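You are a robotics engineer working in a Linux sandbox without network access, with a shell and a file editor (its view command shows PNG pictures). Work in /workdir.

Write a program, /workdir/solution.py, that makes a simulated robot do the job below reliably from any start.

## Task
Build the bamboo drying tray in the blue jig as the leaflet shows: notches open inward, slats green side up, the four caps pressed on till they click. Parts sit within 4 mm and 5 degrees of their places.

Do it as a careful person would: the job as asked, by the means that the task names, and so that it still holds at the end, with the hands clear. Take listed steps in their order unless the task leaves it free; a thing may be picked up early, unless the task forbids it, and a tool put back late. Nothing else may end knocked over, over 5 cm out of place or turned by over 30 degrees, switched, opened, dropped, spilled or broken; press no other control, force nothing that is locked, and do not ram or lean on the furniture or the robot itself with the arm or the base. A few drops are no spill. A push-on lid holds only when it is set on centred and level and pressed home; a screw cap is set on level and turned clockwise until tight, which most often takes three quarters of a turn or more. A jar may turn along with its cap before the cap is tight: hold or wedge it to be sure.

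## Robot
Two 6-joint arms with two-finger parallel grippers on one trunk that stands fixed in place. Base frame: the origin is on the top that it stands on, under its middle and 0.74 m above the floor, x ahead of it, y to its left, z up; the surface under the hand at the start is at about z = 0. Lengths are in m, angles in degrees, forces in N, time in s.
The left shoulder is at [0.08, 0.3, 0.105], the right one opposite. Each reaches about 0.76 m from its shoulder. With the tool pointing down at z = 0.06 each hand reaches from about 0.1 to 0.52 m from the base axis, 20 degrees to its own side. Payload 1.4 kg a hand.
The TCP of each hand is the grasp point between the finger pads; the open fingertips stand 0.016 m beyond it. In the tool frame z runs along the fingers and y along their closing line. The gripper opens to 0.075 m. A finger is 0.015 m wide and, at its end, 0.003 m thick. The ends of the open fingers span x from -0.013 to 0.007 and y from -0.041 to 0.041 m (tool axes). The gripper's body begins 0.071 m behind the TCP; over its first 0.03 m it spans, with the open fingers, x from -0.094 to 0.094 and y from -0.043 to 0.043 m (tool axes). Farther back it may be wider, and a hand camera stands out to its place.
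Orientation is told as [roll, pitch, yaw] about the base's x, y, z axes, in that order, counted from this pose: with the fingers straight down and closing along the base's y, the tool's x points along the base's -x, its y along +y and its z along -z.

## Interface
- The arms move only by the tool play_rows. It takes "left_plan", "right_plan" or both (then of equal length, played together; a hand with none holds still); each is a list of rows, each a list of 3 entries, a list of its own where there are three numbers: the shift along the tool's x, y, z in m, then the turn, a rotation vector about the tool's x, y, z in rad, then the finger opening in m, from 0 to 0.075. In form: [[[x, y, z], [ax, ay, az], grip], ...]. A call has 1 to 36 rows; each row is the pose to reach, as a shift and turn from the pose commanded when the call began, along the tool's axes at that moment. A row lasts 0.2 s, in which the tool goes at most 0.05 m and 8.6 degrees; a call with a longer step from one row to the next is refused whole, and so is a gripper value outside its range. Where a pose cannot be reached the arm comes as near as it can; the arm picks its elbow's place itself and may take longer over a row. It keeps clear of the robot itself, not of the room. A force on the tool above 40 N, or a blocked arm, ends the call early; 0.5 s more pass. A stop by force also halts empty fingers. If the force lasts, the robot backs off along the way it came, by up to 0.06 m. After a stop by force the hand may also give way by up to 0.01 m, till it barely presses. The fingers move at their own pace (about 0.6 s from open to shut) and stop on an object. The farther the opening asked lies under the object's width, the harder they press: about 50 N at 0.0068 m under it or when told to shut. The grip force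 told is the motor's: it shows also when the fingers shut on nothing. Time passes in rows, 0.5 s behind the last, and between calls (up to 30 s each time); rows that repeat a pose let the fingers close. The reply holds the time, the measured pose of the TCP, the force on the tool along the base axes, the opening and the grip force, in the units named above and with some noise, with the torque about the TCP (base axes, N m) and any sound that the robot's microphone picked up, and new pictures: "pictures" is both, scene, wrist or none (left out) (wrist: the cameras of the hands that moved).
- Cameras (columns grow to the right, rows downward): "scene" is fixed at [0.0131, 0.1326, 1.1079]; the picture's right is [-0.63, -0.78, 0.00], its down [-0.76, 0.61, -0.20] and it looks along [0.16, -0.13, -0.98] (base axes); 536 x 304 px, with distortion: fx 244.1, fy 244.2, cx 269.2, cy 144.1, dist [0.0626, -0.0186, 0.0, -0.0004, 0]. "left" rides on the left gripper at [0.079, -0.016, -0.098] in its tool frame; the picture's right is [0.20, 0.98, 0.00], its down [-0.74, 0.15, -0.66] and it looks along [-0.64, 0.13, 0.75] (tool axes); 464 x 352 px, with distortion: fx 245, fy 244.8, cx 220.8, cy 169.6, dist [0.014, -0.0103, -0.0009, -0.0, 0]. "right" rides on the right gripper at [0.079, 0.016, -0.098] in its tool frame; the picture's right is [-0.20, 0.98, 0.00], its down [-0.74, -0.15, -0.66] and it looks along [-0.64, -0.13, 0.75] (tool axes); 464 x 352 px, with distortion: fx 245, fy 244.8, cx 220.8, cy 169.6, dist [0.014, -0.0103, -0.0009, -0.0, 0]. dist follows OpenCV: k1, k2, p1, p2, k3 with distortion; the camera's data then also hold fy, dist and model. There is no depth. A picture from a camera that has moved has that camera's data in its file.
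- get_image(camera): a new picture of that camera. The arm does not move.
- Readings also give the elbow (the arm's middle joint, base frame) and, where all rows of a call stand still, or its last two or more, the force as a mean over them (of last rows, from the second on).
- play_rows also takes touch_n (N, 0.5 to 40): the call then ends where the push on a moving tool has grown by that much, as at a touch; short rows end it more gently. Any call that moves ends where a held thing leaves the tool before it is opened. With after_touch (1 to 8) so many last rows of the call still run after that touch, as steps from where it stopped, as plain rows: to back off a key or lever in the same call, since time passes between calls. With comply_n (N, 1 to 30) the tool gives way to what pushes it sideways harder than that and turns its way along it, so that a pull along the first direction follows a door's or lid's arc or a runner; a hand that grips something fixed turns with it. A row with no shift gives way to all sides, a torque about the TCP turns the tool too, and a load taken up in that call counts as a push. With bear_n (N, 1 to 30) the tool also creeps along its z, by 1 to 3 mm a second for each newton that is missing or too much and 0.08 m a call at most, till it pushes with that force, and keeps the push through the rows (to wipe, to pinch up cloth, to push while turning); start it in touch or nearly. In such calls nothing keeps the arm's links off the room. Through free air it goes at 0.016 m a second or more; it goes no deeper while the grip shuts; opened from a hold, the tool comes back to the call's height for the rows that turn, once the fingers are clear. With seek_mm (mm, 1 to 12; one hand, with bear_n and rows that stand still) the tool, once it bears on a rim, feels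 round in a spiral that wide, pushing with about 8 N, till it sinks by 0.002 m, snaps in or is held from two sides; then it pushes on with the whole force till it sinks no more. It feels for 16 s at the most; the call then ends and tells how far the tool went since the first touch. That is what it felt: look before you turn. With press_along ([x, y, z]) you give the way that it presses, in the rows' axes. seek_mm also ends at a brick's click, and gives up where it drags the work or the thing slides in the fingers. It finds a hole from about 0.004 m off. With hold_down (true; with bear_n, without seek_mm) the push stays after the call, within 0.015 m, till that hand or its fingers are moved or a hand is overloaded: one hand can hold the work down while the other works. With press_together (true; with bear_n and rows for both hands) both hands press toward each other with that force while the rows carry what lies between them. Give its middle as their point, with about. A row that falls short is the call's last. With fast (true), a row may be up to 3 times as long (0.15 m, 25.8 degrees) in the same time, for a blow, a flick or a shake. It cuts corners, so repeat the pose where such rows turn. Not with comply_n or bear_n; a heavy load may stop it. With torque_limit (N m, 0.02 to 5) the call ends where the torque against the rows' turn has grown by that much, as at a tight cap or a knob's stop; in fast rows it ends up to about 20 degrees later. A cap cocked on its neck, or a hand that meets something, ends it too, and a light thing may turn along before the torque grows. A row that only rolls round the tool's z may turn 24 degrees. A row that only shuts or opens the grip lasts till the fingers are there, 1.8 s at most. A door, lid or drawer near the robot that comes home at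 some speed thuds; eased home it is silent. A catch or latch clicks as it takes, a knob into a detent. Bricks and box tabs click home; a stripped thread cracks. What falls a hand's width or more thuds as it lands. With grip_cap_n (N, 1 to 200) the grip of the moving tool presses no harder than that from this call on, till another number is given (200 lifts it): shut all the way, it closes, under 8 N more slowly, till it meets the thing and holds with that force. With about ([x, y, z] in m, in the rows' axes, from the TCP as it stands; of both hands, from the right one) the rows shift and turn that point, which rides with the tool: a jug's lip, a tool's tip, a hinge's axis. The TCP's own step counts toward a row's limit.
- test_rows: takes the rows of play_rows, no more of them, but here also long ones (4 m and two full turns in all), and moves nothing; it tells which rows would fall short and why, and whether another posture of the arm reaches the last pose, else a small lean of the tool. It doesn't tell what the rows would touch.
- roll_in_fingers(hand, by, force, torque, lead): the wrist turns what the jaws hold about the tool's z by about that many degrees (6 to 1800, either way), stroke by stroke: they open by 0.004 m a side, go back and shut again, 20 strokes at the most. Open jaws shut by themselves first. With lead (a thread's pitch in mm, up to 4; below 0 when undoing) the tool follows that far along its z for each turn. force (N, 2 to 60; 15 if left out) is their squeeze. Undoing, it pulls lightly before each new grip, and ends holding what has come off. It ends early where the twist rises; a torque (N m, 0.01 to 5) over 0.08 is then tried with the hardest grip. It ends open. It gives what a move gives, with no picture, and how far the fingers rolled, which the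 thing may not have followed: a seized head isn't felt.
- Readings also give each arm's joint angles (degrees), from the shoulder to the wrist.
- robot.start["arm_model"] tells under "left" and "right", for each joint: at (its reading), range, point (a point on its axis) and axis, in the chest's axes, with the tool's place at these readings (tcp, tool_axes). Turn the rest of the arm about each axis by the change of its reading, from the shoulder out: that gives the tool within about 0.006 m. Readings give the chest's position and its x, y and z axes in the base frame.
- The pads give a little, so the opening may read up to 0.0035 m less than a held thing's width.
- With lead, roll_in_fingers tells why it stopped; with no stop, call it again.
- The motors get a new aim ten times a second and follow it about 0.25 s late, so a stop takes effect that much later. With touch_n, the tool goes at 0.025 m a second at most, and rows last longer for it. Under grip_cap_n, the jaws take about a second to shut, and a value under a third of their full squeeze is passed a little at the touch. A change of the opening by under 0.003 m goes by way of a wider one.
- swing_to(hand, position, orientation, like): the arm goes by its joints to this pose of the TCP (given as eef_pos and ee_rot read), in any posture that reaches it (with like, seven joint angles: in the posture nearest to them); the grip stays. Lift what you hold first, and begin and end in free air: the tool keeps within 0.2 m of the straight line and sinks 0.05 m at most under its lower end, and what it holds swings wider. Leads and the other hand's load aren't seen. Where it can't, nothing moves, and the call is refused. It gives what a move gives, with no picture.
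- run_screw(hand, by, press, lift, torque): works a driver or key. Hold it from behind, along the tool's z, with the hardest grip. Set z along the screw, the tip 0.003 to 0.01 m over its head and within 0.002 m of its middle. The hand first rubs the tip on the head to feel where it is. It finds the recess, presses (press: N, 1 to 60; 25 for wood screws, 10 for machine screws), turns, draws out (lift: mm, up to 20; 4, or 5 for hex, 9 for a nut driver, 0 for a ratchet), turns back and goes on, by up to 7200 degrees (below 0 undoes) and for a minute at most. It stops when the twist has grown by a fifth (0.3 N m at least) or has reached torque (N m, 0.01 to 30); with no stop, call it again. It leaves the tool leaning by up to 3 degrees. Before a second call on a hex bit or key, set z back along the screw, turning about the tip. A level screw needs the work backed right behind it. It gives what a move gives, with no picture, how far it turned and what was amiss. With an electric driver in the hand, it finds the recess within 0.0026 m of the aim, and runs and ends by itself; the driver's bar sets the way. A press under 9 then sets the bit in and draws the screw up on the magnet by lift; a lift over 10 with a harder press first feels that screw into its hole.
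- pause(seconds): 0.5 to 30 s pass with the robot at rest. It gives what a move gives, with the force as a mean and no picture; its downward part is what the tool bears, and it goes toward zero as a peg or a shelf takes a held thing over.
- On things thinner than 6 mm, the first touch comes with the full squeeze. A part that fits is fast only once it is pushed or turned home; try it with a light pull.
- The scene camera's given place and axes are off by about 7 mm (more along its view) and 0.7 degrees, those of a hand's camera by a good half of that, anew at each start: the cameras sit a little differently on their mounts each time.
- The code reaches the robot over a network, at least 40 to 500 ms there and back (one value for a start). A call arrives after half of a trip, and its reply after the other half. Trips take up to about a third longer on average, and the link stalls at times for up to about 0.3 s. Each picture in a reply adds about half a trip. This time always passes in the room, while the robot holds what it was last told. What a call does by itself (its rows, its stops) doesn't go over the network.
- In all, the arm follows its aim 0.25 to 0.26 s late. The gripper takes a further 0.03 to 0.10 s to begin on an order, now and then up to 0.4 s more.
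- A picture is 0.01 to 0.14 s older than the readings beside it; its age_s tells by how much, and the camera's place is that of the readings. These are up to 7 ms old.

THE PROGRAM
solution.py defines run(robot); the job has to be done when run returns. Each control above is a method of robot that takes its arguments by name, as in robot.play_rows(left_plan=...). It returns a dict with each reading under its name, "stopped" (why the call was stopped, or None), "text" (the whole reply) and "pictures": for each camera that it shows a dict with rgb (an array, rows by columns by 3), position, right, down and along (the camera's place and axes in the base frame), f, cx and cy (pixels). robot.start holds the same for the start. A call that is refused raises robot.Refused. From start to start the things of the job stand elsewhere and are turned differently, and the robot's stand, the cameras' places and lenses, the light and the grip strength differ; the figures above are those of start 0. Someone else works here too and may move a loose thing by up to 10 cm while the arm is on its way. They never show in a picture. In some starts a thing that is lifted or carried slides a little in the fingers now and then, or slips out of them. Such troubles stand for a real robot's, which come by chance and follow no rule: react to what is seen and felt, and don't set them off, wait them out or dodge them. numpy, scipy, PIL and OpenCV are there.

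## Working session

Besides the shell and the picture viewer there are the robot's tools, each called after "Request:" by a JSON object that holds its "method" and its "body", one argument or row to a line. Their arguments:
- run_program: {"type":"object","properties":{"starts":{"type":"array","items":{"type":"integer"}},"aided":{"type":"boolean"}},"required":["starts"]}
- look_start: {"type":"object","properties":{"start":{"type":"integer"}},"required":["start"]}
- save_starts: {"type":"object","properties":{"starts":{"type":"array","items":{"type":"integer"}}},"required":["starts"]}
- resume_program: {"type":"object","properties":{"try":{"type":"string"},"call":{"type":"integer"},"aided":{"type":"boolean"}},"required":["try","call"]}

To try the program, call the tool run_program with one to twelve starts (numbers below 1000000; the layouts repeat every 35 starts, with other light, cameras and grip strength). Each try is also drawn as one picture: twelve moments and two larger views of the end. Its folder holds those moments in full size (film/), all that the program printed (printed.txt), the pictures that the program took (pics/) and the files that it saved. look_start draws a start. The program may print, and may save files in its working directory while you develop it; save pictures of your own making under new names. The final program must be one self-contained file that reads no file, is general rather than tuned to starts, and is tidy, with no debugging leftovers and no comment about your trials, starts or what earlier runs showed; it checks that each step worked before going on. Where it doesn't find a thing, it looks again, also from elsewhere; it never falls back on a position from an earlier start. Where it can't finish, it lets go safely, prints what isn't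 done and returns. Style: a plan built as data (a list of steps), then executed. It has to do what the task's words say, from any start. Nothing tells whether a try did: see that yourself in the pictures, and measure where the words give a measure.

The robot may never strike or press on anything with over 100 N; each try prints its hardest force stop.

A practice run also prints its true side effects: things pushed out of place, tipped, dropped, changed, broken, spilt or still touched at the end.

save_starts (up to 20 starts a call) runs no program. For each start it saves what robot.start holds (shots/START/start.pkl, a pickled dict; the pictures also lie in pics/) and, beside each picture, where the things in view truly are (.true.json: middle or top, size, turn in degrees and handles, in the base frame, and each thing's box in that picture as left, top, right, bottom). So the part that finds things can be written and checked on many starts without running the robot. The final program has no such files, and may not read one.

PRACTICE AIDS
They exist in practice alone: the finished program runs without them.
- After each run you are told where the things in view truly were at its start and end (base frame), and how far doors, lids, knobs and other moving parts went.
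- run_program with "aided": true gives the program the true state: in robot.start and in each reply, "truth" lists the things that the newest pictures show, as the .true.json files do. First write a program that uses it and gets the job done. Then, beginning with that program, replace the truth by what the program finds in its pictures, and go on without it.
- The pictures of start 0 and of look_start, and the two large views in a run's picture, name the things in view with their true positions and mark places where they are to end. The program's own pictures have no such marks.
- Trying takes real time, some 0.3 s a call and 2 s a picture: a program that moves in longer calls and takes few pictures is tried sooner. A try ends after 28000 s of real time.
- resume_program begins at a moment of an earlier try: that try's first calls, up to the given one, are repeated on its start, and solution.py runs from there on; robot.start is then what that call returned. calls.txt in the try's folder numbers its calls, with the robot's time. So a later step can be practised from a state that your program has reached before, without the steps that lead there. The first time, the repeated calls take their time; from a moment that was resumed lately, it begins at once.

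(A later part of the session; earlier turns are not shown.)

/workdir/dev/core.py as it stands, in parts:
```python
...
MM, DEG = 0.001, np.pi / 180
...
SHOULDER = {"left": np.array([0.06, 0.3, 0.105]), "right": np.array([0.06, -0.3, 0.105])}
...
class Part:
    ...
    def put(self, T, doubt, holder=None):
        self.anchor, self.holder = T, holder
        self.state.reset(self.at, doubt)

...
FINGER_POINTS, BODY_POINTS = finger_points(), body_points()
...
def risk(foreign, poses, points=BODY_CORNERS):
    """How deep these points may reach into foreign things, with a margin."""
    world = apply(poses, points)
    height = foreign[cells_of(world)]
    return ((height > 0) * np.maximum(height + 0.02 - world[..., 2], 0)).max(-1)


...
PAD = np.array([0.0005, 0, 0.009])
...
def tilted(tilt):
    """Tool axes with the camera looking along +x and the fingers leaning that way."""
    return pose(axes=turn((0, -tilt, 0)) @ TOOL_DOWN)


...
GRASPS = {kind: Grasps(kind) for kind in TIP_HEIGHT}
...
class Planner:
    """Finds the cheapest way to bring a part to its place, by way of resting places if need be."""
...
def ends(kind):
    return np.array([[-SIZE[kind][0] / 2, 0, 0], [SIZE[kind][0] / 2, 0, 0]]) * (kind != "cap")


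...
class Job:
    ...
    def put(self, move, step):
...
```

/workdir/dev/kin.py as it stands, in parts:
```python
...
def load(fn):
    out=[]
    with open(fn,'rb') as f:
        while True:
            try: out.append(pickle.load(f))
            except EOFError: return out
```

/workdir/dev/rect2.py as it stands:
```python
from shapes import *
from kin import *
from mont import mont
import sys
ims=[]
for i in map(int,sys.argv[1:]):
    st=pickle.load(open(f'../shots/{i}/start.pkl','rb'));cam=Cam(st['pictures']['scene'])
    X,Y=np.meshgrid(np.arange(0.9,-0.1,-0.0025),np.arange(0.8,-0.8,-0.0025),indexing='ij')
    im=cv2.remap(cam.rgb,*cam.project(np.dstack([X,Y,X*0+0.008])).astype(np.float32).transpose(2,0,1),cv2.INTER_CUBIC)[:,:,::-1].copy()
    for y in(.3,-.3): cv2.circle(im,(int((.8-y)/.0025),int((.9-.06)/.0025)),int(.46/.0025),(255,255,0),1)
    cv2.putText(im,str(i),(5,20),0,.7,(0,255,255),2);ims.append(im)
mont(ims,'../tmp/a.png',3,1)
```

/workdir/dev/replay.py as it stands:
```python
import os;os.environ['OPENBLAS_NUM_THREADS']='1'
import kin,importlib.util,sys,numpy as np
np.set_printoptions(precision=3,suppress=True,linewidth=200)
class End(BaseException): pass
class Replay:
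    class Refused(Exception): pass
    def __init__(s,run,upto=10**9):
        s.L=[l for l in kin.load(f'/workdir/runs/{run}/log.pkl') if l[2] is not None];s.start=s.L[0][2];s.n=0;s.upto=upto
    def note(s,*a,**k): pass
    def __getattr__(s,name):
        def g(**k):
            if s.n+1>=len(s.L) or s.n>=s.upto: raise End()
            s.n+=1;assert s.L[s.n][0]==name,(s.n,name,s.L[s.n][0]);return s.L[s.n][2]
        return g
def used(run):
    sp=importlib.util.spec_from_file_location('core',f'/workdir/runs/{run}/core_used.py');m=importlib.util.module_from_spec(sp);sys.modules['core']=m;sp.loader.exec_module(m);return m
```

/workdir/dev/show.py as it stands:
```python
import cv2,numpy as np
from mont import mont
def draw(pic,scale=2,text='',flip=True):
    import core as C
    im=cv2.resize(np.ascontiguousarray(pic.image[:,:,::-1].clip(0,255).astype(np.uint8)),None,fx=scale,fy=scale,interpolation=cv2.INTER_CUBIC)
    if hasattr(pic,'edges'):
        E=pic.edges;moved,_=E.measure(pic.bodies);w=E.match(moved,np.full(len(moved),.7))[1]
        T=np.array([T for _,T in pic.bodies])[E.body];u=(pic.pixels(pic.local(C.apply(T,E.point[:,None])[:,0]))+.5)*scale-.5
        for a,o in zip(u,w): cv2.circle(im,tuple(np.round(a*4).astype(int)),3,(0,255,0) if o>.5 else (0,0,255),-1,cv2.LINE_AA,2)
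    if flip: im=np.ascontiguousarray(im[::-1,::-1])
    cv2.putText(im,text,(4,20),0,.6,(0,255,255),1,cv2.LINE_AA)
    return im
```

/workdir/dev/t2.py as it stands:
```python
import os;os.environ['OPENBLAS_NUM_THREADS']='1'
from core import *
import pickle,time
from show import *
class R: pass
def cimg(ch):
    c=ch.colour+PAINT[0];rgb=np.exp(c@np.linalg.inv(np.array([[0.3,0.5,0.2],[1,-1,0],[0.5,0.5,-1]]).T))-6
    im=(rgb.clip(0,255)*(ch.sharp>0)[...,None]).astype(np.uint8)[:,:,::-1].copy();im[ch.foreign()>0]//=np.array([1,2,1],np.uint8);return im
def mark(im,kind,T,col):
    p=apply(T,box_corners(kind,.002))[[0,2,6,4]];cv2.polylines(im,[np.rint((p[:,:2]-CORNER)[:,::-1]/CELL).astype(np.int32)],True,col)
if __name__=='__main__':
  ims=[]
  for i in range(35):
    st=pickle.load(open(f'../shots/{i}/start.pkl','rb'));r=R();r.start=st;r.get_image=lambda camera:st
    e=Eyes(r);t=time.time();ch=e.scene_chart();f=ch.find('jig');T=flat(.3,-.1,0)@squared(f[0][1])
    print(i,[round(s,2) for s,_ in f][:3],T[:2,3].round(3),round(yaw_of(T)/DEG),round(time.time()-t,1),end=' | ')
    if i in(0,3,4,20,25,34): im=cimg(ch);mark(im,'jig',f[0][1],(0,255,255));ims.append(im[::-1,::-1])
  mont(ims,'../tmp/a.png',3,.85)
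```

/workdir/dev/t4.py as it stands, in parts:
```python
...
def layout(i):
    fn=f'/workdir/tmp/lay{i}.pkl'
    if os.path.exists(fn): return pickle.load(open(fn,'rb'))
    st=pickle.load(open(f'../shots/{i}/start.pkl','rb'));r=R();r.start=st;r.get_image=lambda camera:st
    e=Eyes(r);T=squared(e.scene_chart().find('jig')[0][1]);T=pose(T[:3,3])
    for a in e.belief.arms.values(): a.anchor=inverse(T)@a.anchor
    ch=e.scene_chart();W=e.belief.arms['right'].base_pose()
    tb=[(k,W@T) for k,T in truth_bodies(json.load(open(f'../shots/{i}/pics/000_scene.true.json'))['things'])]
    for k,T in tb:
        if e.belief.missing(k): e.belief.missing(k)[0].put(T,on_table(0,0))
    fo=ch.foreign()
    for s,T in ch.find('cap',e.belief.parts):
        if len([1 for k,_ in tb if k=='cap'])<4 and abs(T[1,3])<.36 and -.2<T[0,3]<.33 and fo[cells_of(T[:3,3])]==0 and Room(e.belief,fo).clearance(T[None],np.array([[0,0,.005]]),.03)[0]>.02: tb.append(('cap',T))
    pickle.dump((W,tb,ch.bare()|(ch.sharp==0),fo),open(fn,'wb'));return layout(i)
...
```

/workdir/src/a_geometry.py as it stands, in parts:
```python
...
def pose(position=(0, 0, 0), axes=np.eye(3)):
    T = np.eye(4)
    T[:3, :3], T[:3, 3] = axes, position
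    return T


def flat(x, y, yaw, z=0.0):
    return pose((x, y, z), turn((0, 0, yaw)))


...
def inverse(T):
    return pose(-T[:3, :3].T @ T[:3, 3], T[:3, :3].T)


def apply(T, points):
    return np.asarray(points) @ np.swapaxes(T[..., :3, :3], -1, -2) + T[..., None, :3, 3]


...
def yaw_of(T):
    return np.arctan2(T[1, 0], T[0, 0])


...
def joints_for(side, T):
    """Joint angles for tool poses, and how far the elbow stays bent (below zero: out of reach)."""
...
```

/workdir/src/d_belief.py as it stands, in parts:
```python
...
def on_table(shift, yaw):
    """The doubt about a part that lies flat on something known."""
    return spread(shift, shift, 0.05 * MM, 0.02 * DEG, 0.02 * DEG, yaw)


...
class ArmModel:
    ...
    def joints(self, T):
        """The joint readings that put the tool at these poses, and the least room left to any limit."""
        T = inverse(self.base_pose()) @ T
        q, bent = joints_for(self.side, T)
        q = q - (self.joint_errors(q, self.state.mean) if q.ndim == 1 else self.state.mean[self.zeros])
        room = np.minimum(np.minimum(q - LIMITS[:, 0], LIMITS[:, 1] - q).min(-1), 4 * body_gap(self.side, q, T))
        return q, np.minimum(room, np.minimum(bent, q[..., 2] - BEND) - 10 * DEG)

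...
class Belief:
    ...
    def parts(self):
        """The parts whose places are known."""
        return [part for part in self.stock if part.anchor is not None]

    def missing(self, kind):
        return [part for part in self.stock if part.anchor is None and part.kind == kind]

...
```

```bash
cd /workdir; sort -n tmp/t4a.txt tmp/t4b.txt; cd dev; python3 - <<'E'
import kin
L=kin.load('../runs/010_start0/log.pkl')
for n in(69,70,71,83,87,92): 
    k=L[n][1];print(n,len(k['right_plan']),L[n][2]['time_s']-L[n-1][2].get('time_s',0))
print(L[3][0],L[3][2].keys())
L=kin.load('../runs/004_start1/log.pkl');print(L[1][:2]);print(L[1][2]['text'][:300])
E
```

```text
0 [-0.23  0.11] 63s ba0:r3.4(0.0) t10 o13 | ra0:r3.8(0.1) t0 o13 R | sl0:l4.1(0.0) t19 o60 R | sl1:l3.5(0.2) t27 o42 R | sl3:l3.4(0.3) t0 o30 R | sl8:l5.0(4.2) t0 sw14 o60 | st1:r3.6(0.8) t19 o13
1 [-0.34  0.02] 54s ra0:r3.4(0.0) t19 o13 R | sl0:l3.1(0.0) t19 o60 R | sl7:l4.7(1.6) t14 o60 R | sl8:l6.2(4.3) t36 sw29 o60 | ca1:r3.8(0.8) t47 o13 R
2 [-0.32  0.01] 50s ra0:r3.4(0.0) t19 o13 R | sl0:l3.3(0.3) t36 o60 R | sl7:l3.8(1.0) t0 o60 | sl8:l4.7(3.7) t27 sw-29 o60
3 [-0.35  0.3 ] 57s ba1:r4.6(3.4) t27 sw-14 o19 | sl6:l3.6(0.5) t42 o60 R | sl7:r5.1(4.6) t27 sw-29 o60 | sl8:l8.4(4.4) t47 sw14 o60 R | ca2:r8.8(4.5) t50 o13 R
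4 [-0.29  0.08] 48s ra0:r3.4(0.0) t19 o13 R | sl2:l3.1(0.1) t19 o60 R | ca2:r4.1(0.2) t42 o13
5 [-0.29  0.05] 65s ra0:r3.4(0.0) t19 o13 R | sl0:l3.1(0.0) t19 o60 R | sl0:l3.2(0.2) t19 o42 R | sl1:l3.2(0.2) t19 o60 R | sl8:l4.2(3.4) t27 sw-29 o60
6 [-0.35  0.01] 36s ba1:l3.3(0.3) t36 o13 | ra0:r3.4(0.0) t19 o13 R | sl0:l4.0(0.0) t27 o60 | sl7:l4.2(0.6) t42 o60 | sl8:l5.1(4.0) t27 sw-29 o60
7 [-0.34  0.12] 55s ra0:r3.4(0.0) t19 o13 R | sl0:l3.1(0.1) t27 o60 R | sl2:l3.2(0.2) t27 o42 R | sl4:r3.0(1.0) t19 o13 | sl7:l4.4(1.5) t27 sw-29 o60 | sl8:r6.4(3.8) t36 sw-29 o60
8 [-0.33  0.2 ] 43s ba1:r7.3(4.2) t36 sw-29 o42 R | sl8:l3.7(0.6) t42 o60 R
9 [-0.27  0.06] 56s ra0:r3.4(0.0) t19 o13 R | sl0:l3.1(0.0) t19 o60 R | sl0:l3.2(0.2) t10 o60 R | sl1:l3.3(0.2) t19 o60 R | sl8:l3.3(0.8) t10 o60
10 [-0.34  0.21] 56s sl5:l3.2(0.2) t27 o60 R | sl6:r6.7(4.3) t36 sw-45 o60 | sl7:l6.9(3.8) t47 sw14 o60 R | sl8:r11.2(10.8) t19 o2
11 [-0.34  0.29] 32s sl7:r7.7(4.7) t0 sw-14 o60 | sl8:r1000.0(1000.0) t10 o-13
12 [-0.34 -0.  ] 45s ba1:l6.8(3.7) t47 sw14 o30 R | ra0:r3.4(0.0) t19 o13 R | sl7:r4.7(1.5) t47 o60 R | sl8:l7.6(4.6) t36 sw-45 o60
13 [-0.34  0.  ] 41s ra0:r3.4(0.0) t19 o13 R | sl7:l4.3(1.2) t0 o60 | sl8:l6.7(3.8) t36 sw-45 o60
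14 [-0.34  0.11] 38s sl8:l5.2(3.6) t27 sw29 o60
15 [-0.34 -0.01] 32s sl7:l4.2(0.8) t27 sw29 o60 | sl8:l8.1(5.0) t47 sw-29 o60 R
16 [-0.31  0.08] 51s ra1:r4.1(0.1) t0 o13 | sl0:l3.1(0.1) t27 o60 R | sl0:l3.2(0.2) t27 o42 R
17 [-0.29  0.17] 42s ra0:r3.4(0.0) t0 o13 | ra1:r3.5(1.1) t0 o9 | sl6:l3.2(0.2) t19 o60 R | sl8:l4.1(0.7) t27 sw14 o60
18 [-0.35  0.02] 42s ra0:r3.4(0.0) t19 o13 R | sl0:l3.1(0.1) t27 o60 R | sl8:l4.2(1.1) t0 o60
19 [-0.31  0.13] 48s ra0:r3.1(0.1) t10 o13 | sl1:l3.1(0.0) t19 o60 R | sl4:r3.9(1.3) t27 o20 | sl7:l5.7(3.6) t36 sw14 o60 | sl8:l9.0(5.9) t47 sw45 o60 R
20 [-0.35  0.19] 44s sl5:r3.3(0.2) t42 o60 | sl6:l3.3(0.3) t42 o60 R | sl7:r3.9(0.8) t47 o60 R | sl8:r1000.0(1000.0) t10 o-13
21 [-0.33  0.01] 34s ra0:r3.4(0.0) t19 o13 R | sl8:l4.1(2.1) t27 sw14 o60
22 [-0.33  0.01] 41s ba1:r3.4(0.3) t36 o13 R | sl0:l3.1(0.0) t10 o60 R | sl0:l4.1(0.0) t27 o60 | sl5:l4.2(3.4) t27 sw29 o60 | sl6:l4.7(3.5) t36 sw14 o60 | sl7:l7.7(4.6) t47 sw29 o60 R | sl8:l1000.0(1000.0) t10 o-13
23 [-0.27  0.05] 45s ba1:l4.2(0.6) t27 sw14 o19 | ra0:r3.4(0.0) t19 o13 R | sl0:l3.2(0.2) t36 o60 R | sl1:l3.3(0.3) t19 o60 R
24 [-0.33  0.1 ] 55s ba1:l6.7(3.8) t42 sw14 o19 | ra0:r3.4(0.0) t19 o13 R | sl2:l3.2(0.2) t27 o42 R | sl3:l3.3(0.3) t19 o60 R | sl8:l7.0(3.9) t47 sw-14 o60 R
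25 [-0.33  0.1 ] 59s ra0:r3.4(0.0) t19 o13 R | sl2:l3.1(0.1) t19 o60 R | sl3:l3.1(0.1) t19 o60 R | sl7:l5.0(4.5) t27 sw-29 o60 | sl8:l8.0(5.0) t36 o4 R
69 25 7.399999999999977
70 19 1.400000000000034
71 18 1.2999999999999545
83 19 3.2000000000000455
87 10 2.900000000000034
92 29 3.2000000000000455
get_image dict_keys(['stopped', 'text', 'taken', 'truth', 'pictures'])Traceback (most recent call last):
  File "<stdin>", line 6, in <module>
  File "/workdir/dev/kin.py", line 61, in load
    with open(fn,'rb') as f:
         ~~~~^^^^^^^^^
FileNotFoundError: [Errno 2] No such file or directory: '../runs/004_start1/log.pkl'
```

```bash
cd /workdir; sort -n tmp/t4a.txt tmp/t4b.txt | tail -9; cd dev; cat > q2.py <<'E'
from t4 import *
for i in map(int,sys.argv[1:]):
    W,tb,bare,fo=layout(i);st=pickle.load(open(f'../shots/{i}/start.pkl','rb'));B=Belief(st,W)
    for k,T in tb:
        if B.missing(k): B.missing(k)[0].put(T,on_table(0,0))
    for p in B.parts[1:]:
        if p.kind!='slat':continue
        pl=Planner(B,fo,bare,p)
        print(i,p.kind,(inverse(W)@p.pose)[:2,3],round(yaw_of(p.pose)/DEG),pl.start.min(1))
E
python3 q2.py 11; python3 rect2.py 11 25 3
```

```text
17 [-0.29  0.17] 42s ra0:r3.4(0.0) t0 o13 | ra1:r3.5(1.1) t0 o9 | sl6:l3.2(0.2) t19 o60 R | sl8:l4.1(0.7) t27 sw14 o60
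18 [-0.35  0.02] 42s ra0:r3.4(0.0) t19 o13 R | sl0:l3.1(0.1) t27 o60 R | sl8:l4.2(1.1) t0 o60
19 [-0.31  0.13] 48s ra0:r3.1(0.1) t10 o13 | sl1:l3.1(0.0) t19 o60 R | sl4:r3.9(1.3) t27 o20 | sl7:l5.7(3.6) t36 sw14 o60 | sl8:l9.0(5.9) t47 sw45 o60 R
20 [-0.35  0.19] 44s sl5:r3.3(0.2) t42 o60 | sl6:l3.3(0.3) t42 o60 R | sl7:r3.9(0.8) t47 o60 R | sl8:r1000.0(1000.0) t10 o-13
21 [-0.33  0.01] 34s ra0:r3.4(0.0) t19 o13 R | sl8:l4.1(2.1) t27 sw14 o60
22 [-0.33  0.01] 41s ba1:r3.4(0.3) t36 o13 R | sl0:l3.1(0.0) t10 o60 R | sl0:l4.1(0.0) t27 o60 | sl5:l4.2(3.4) t27 sw29 o60 | sl6:l4.7(3.5) t36 sw14 o60 | sl7:l7.7(4.6) t47 sw29 o60 R | sl8:l1000.0(1000.0) t10 o-13
23 [-0.27  0.05] 45s ba1:l4.2(0.6) t27 sw14 o19 | ra0:r3.4(0.0) t19 o13 R | sl0:l3.2(0.2) t36 o60 R | sl1:l3.3(0.3) t19 o60 R
24 [-0.33  0.1 ] 55s ba1:l6.7(3.8) t42 sw14 o19 | ra0:r3.4(0.0) t19 o13 R | sl2:l3.2(0.2) t27 o42 R | sl3:l3.3(0.3) t19 o60 R | sl8:l7.0(3.9) t47 sw-14 o60 R
25 [-0.33  0.1 ] 59s ra0:r3.4(0.0) t19 o13 R | sl2:l3.1(0.1) t19 o60 R | sl3:l3.1(0.1) t19 o60 R | sl7:l5.0(4.5) t27 sw-29 o60 | sl8:l8.0(5.0) t36 o4 R
11 slat [ 0.158 -0.298] 114 [1000.       4.693]
11 slat [ 0.11  -0.134] 162 [5.844 0.025]
11 slat [ 0.138 -0.003] 58 [0.06  0.339]
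11 slat [0.287 0.011] 61 [0.017 0.017]
11 slat [ 0.373 -0.002] 97 [0.017 0.017]
11 slat [ 0.448 -0.099] 92 [1.249 1.224]
11 slat [ 0.485 -0.047] 91 [0.295 0.249]
11 slat [ 0.551 -0.013] 91 [0.435 0.522]
11 slat [ 0.727 -0.038] -43 [1000. 1000.]
```

View /workdir/tmp/a.png

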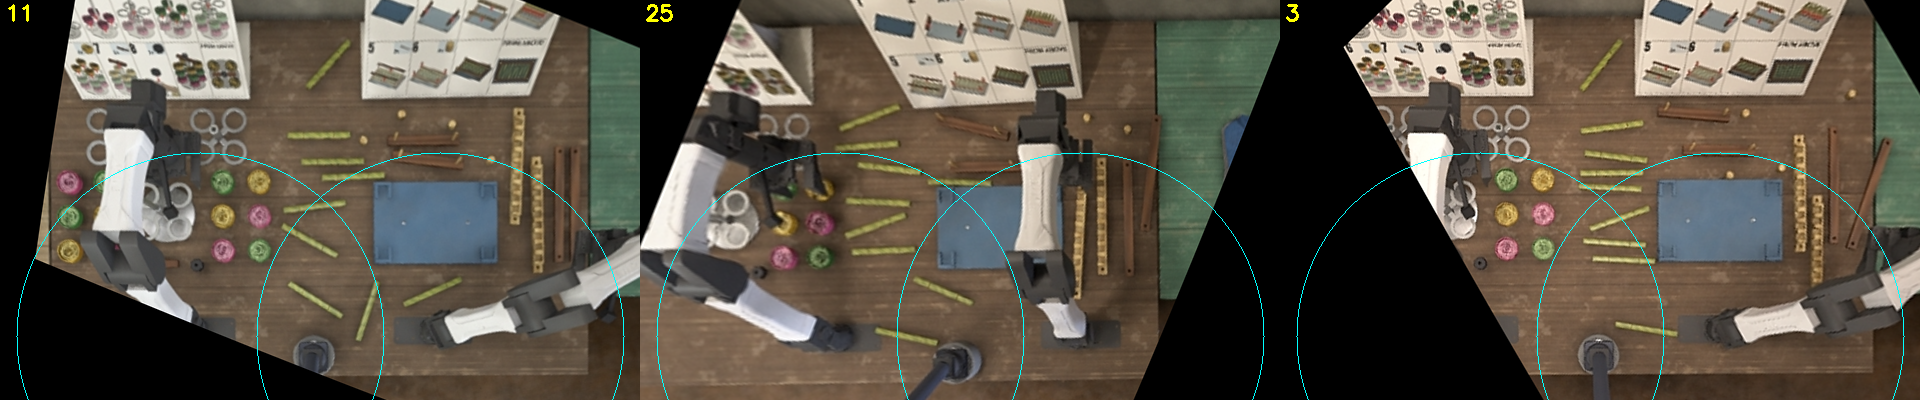

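```bash
cd /workdir/dev; sort -n ../tmp/t4a.txt ../tmp/t4b.txt | tail -9; cat > q3.py <<'E'
from t4 import *
G=GRASPS['slat']
for tilt in(36,42,47,51,54):
    ax=tilted(tilt*DEG);z=.002-apply(ax,FINGER_POINTS)[:,2].min();T=pose((0,0,z))@ax
    out=[]
    for b in(3,8,12,20):
        rs=np.arange(.5,.8,.001);Ts=np.array([pose(SHOULDER['left']*[1,1,0])@flat(r,0,0)@T for r in rs]);q,bent=joints_for('left',Ts);i=np.flatnonzero(bent>b*DEG)[-1]
        out.append((b,round(rs[i]+apply(ax,[PAD])[0,0],3)))
    print(tilt,out,np.degrees(q[i]),'cam',apply(T,BODY_POINTS)[:,2].min().round(4))
W,tb,bare,fo=layout(11);st=pickle.load(open(f'../shots/11/start.pkl','rb'));B=Belief(st,W)
for k,T in tb:
    if k=='slat' and T[0,3]>.36:
        e=apply(inverse(W)@T,ends('slat'));print(e,np.linalg.norm(e[:,:2]-SHOULDER['left'][:2],axis=1),np.linalg.norm(e[:,:2]-SHOULDER['right'][:2],axis=1))
        tools=T@G.tools;r=B.arms['left'].joints(tools)[1]/DEG;k=np.argsort(-r)[:4];print(r[k],risk(fo,tools[k]),G.points[k])
for i in range(35):
    W,tb,bare,fo=layout(i);m=[]
    for k,T in tb:
        e=apply(inverse(W)@T,ends(k));m.append((min(np.linalg.norm(e[:,:2]-SHOULDER[s][:2],axis=1).min() for s in SHOULDER).round(3),k))
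    if max(m)[0]>.6: print(i,sorted(m)[-2:])
E
python3 q3.py
```

```text
19 [-0.31  0.13] 48s ra0:r3.1(0.1) t10 o13 | sl1:l3.1(0.0) t19 o60 R | sl4:r3.9(1.3) t27 o20 | sl7:l5.7(3.6) t36 sw14 o60 | sl8:l9.0(5.9) t47 sw45 o60 R
20 [-0.35  0.19] 44s sl5:r3.3(0.2) t42 o60 | sl6:l3.3(0.3) t42 o60 R | sl7:r3.9(0.8) t47 o60 R | sl8:r1000.0(1000.0) t10 o-13
21 [-0.33  0.01] 34s ra0:r3.4(0.0) t19 o13 R | sl8:l4.1(2.1) t27 sw14 o60
22 [-0.33  0.01] 41s ba1:r3.4(0.3) t36 o13 R | sl0:l3.1(0.0) t10 o60 R | sl0:l4.1(0.0) t27 o60 | sl5:l4.2(3.4) t27 sw29 o60 | sl6:l4.7(3.5) t36 sw14 o60 | sl7:l7.7(4.6) t47 sw29 o60 R | sl8:l1000.0(1000.0) t10 o-13
23 [-0.27  0.05] 45s ba1:l4.2(0.6) t27 sw14 o19 | ra0:r3.4(0.0) t19 o13 R | sl0:l3.2(0.2) t36 o60 R | sl1:l3.3(0.3) t19 o60 R
24 [-0.33  0.1 ] 55s ba1:l6.7(3.8) t42 sw14 o19 | ra0:r3.4(0.0) t19 o13 R | sl2:l3.2(0.2) t27 o42 R | sl3:l3.3(0.3) t19 o60 R | sl8:l7.0(3.9) t47 sw-14 o60 R
25 [-0.33  0.1 ] 59s ra0:r3.4(0.0) t19 o13 R | sl2:l3.1(0.1) t19 o60 R | sl3:l3.1(0.1) t19 o60 R | sl7:l5.0(4.5) t27 sw-29 o60 | sl8:l8.0(5.0) t36 o4 R
26 [-0.28  0.04] 55s ra0:r3.4(0.0) t19 o13 R | sl0:l3.1(0.1) t27 o60 R | sl1:l3.2(0.2) t27 o42 R
27 [-0.33  0.  ] 40s ra0:r3.4(0.0) t19 o13 R | sl8:l9.6(6.5) t47 sw45 o60 R
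36 [(3, np.float64(0.629)), (8, np.float64(0.628)), (12, np.float64(0.626)), (20, np.float64(0.621))] [ 0.    64.803 34.27  44.928  0.     0.   ] cam 0.0346
42 [(3, np.float64(0.656)), (8, np.float64(0.654)), (12, np.float64(0.653)), (20, np.float64(0.648))] [ 0.    66.468 33.905 37.627  0.     0.   ] cam 0.0241
47 [(3, np.float64(0.676)), (8, np.float64(0.675)), (12, np.float64(0.673)), (20, np.float64(0.668))] [ 0.    67.599 34.516 30.885  0.     0.   ] cam 0.0125
51 [(3, np.float64(0.693)), (8, np.float64(0.691)), (12, np.float64(0.69)), (20, np.float64(0.685))] [ 0.    69.129 34.027 25.844  0.     0.   ] cam 0.0031
54 [(3, np.float64(0.704)), (8, np.float64(0.703)), (12, np.float64(0.701)), (20, np.float64(0.696))] [ 0.    70.073 34.197 21.729  0.     0.   ] cam -0.0039
[[ 0.67   0.015  0.   ]
 [ 0.784 -0.091  0.   ]] [0.673 0.823] [0.687 0.754]
[-13.127 -20.016 -20.448 -27.537] [0. 0. 0. 0.] [[-0.058  0.     0.   ]
 [-0.058  0.     0.   ]
 [-0.04   0.     0.   ]
 [-0.04   0.     0.   ]]
1 [(np.float64(0.564), 'slat'), (np.float64(0.64), 'cap')]
3 [(np.float64(0.652), 'slat'), (np.float64(0.686), 'cap')]
8 [(np.float64(0.552), 'batten'), (np.float64(0.604), 'slat')]
10 [(np.float64(0.584), 'cap'), (np.float64(0.619), 'cap')]
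11 [(np.float64(0.546), 'cap'), (np.float64(0.673), 'slat')]
15 [(np.float64(0.57), 'cap'), (np.float64(0.608), 'slat')]
16 [(np.float64(0.549), 'slat'), (np.float64(0.613), 'cap')]
19 [(np.float64(0.55), 'slat'), (np.float64(0.613), 'slat')]
21 [(np.float64(0.542), 'slat'), (np.float64(0.602), 'cap')]
22 [(np.float64(0.59), 'cap'), (np.float64(0.609), 'slat')]
27 [(np.float64(0.554), 'cap'), (np.float64(0.636), 'slat')]
28 [(np.float64(0.598), 'cap'), (np.float64(0.624), 'cap')]
29 [(np.float64(0.59), 'cap'), (np.float64(0.605), 'cap')]
30 [(np.float64(0.551), 'slat'), (np.float64(0.602), 'cap')]
31 [(np.float64(0.571), 'cap'), (np.float64(0.67), 'cap')]
```

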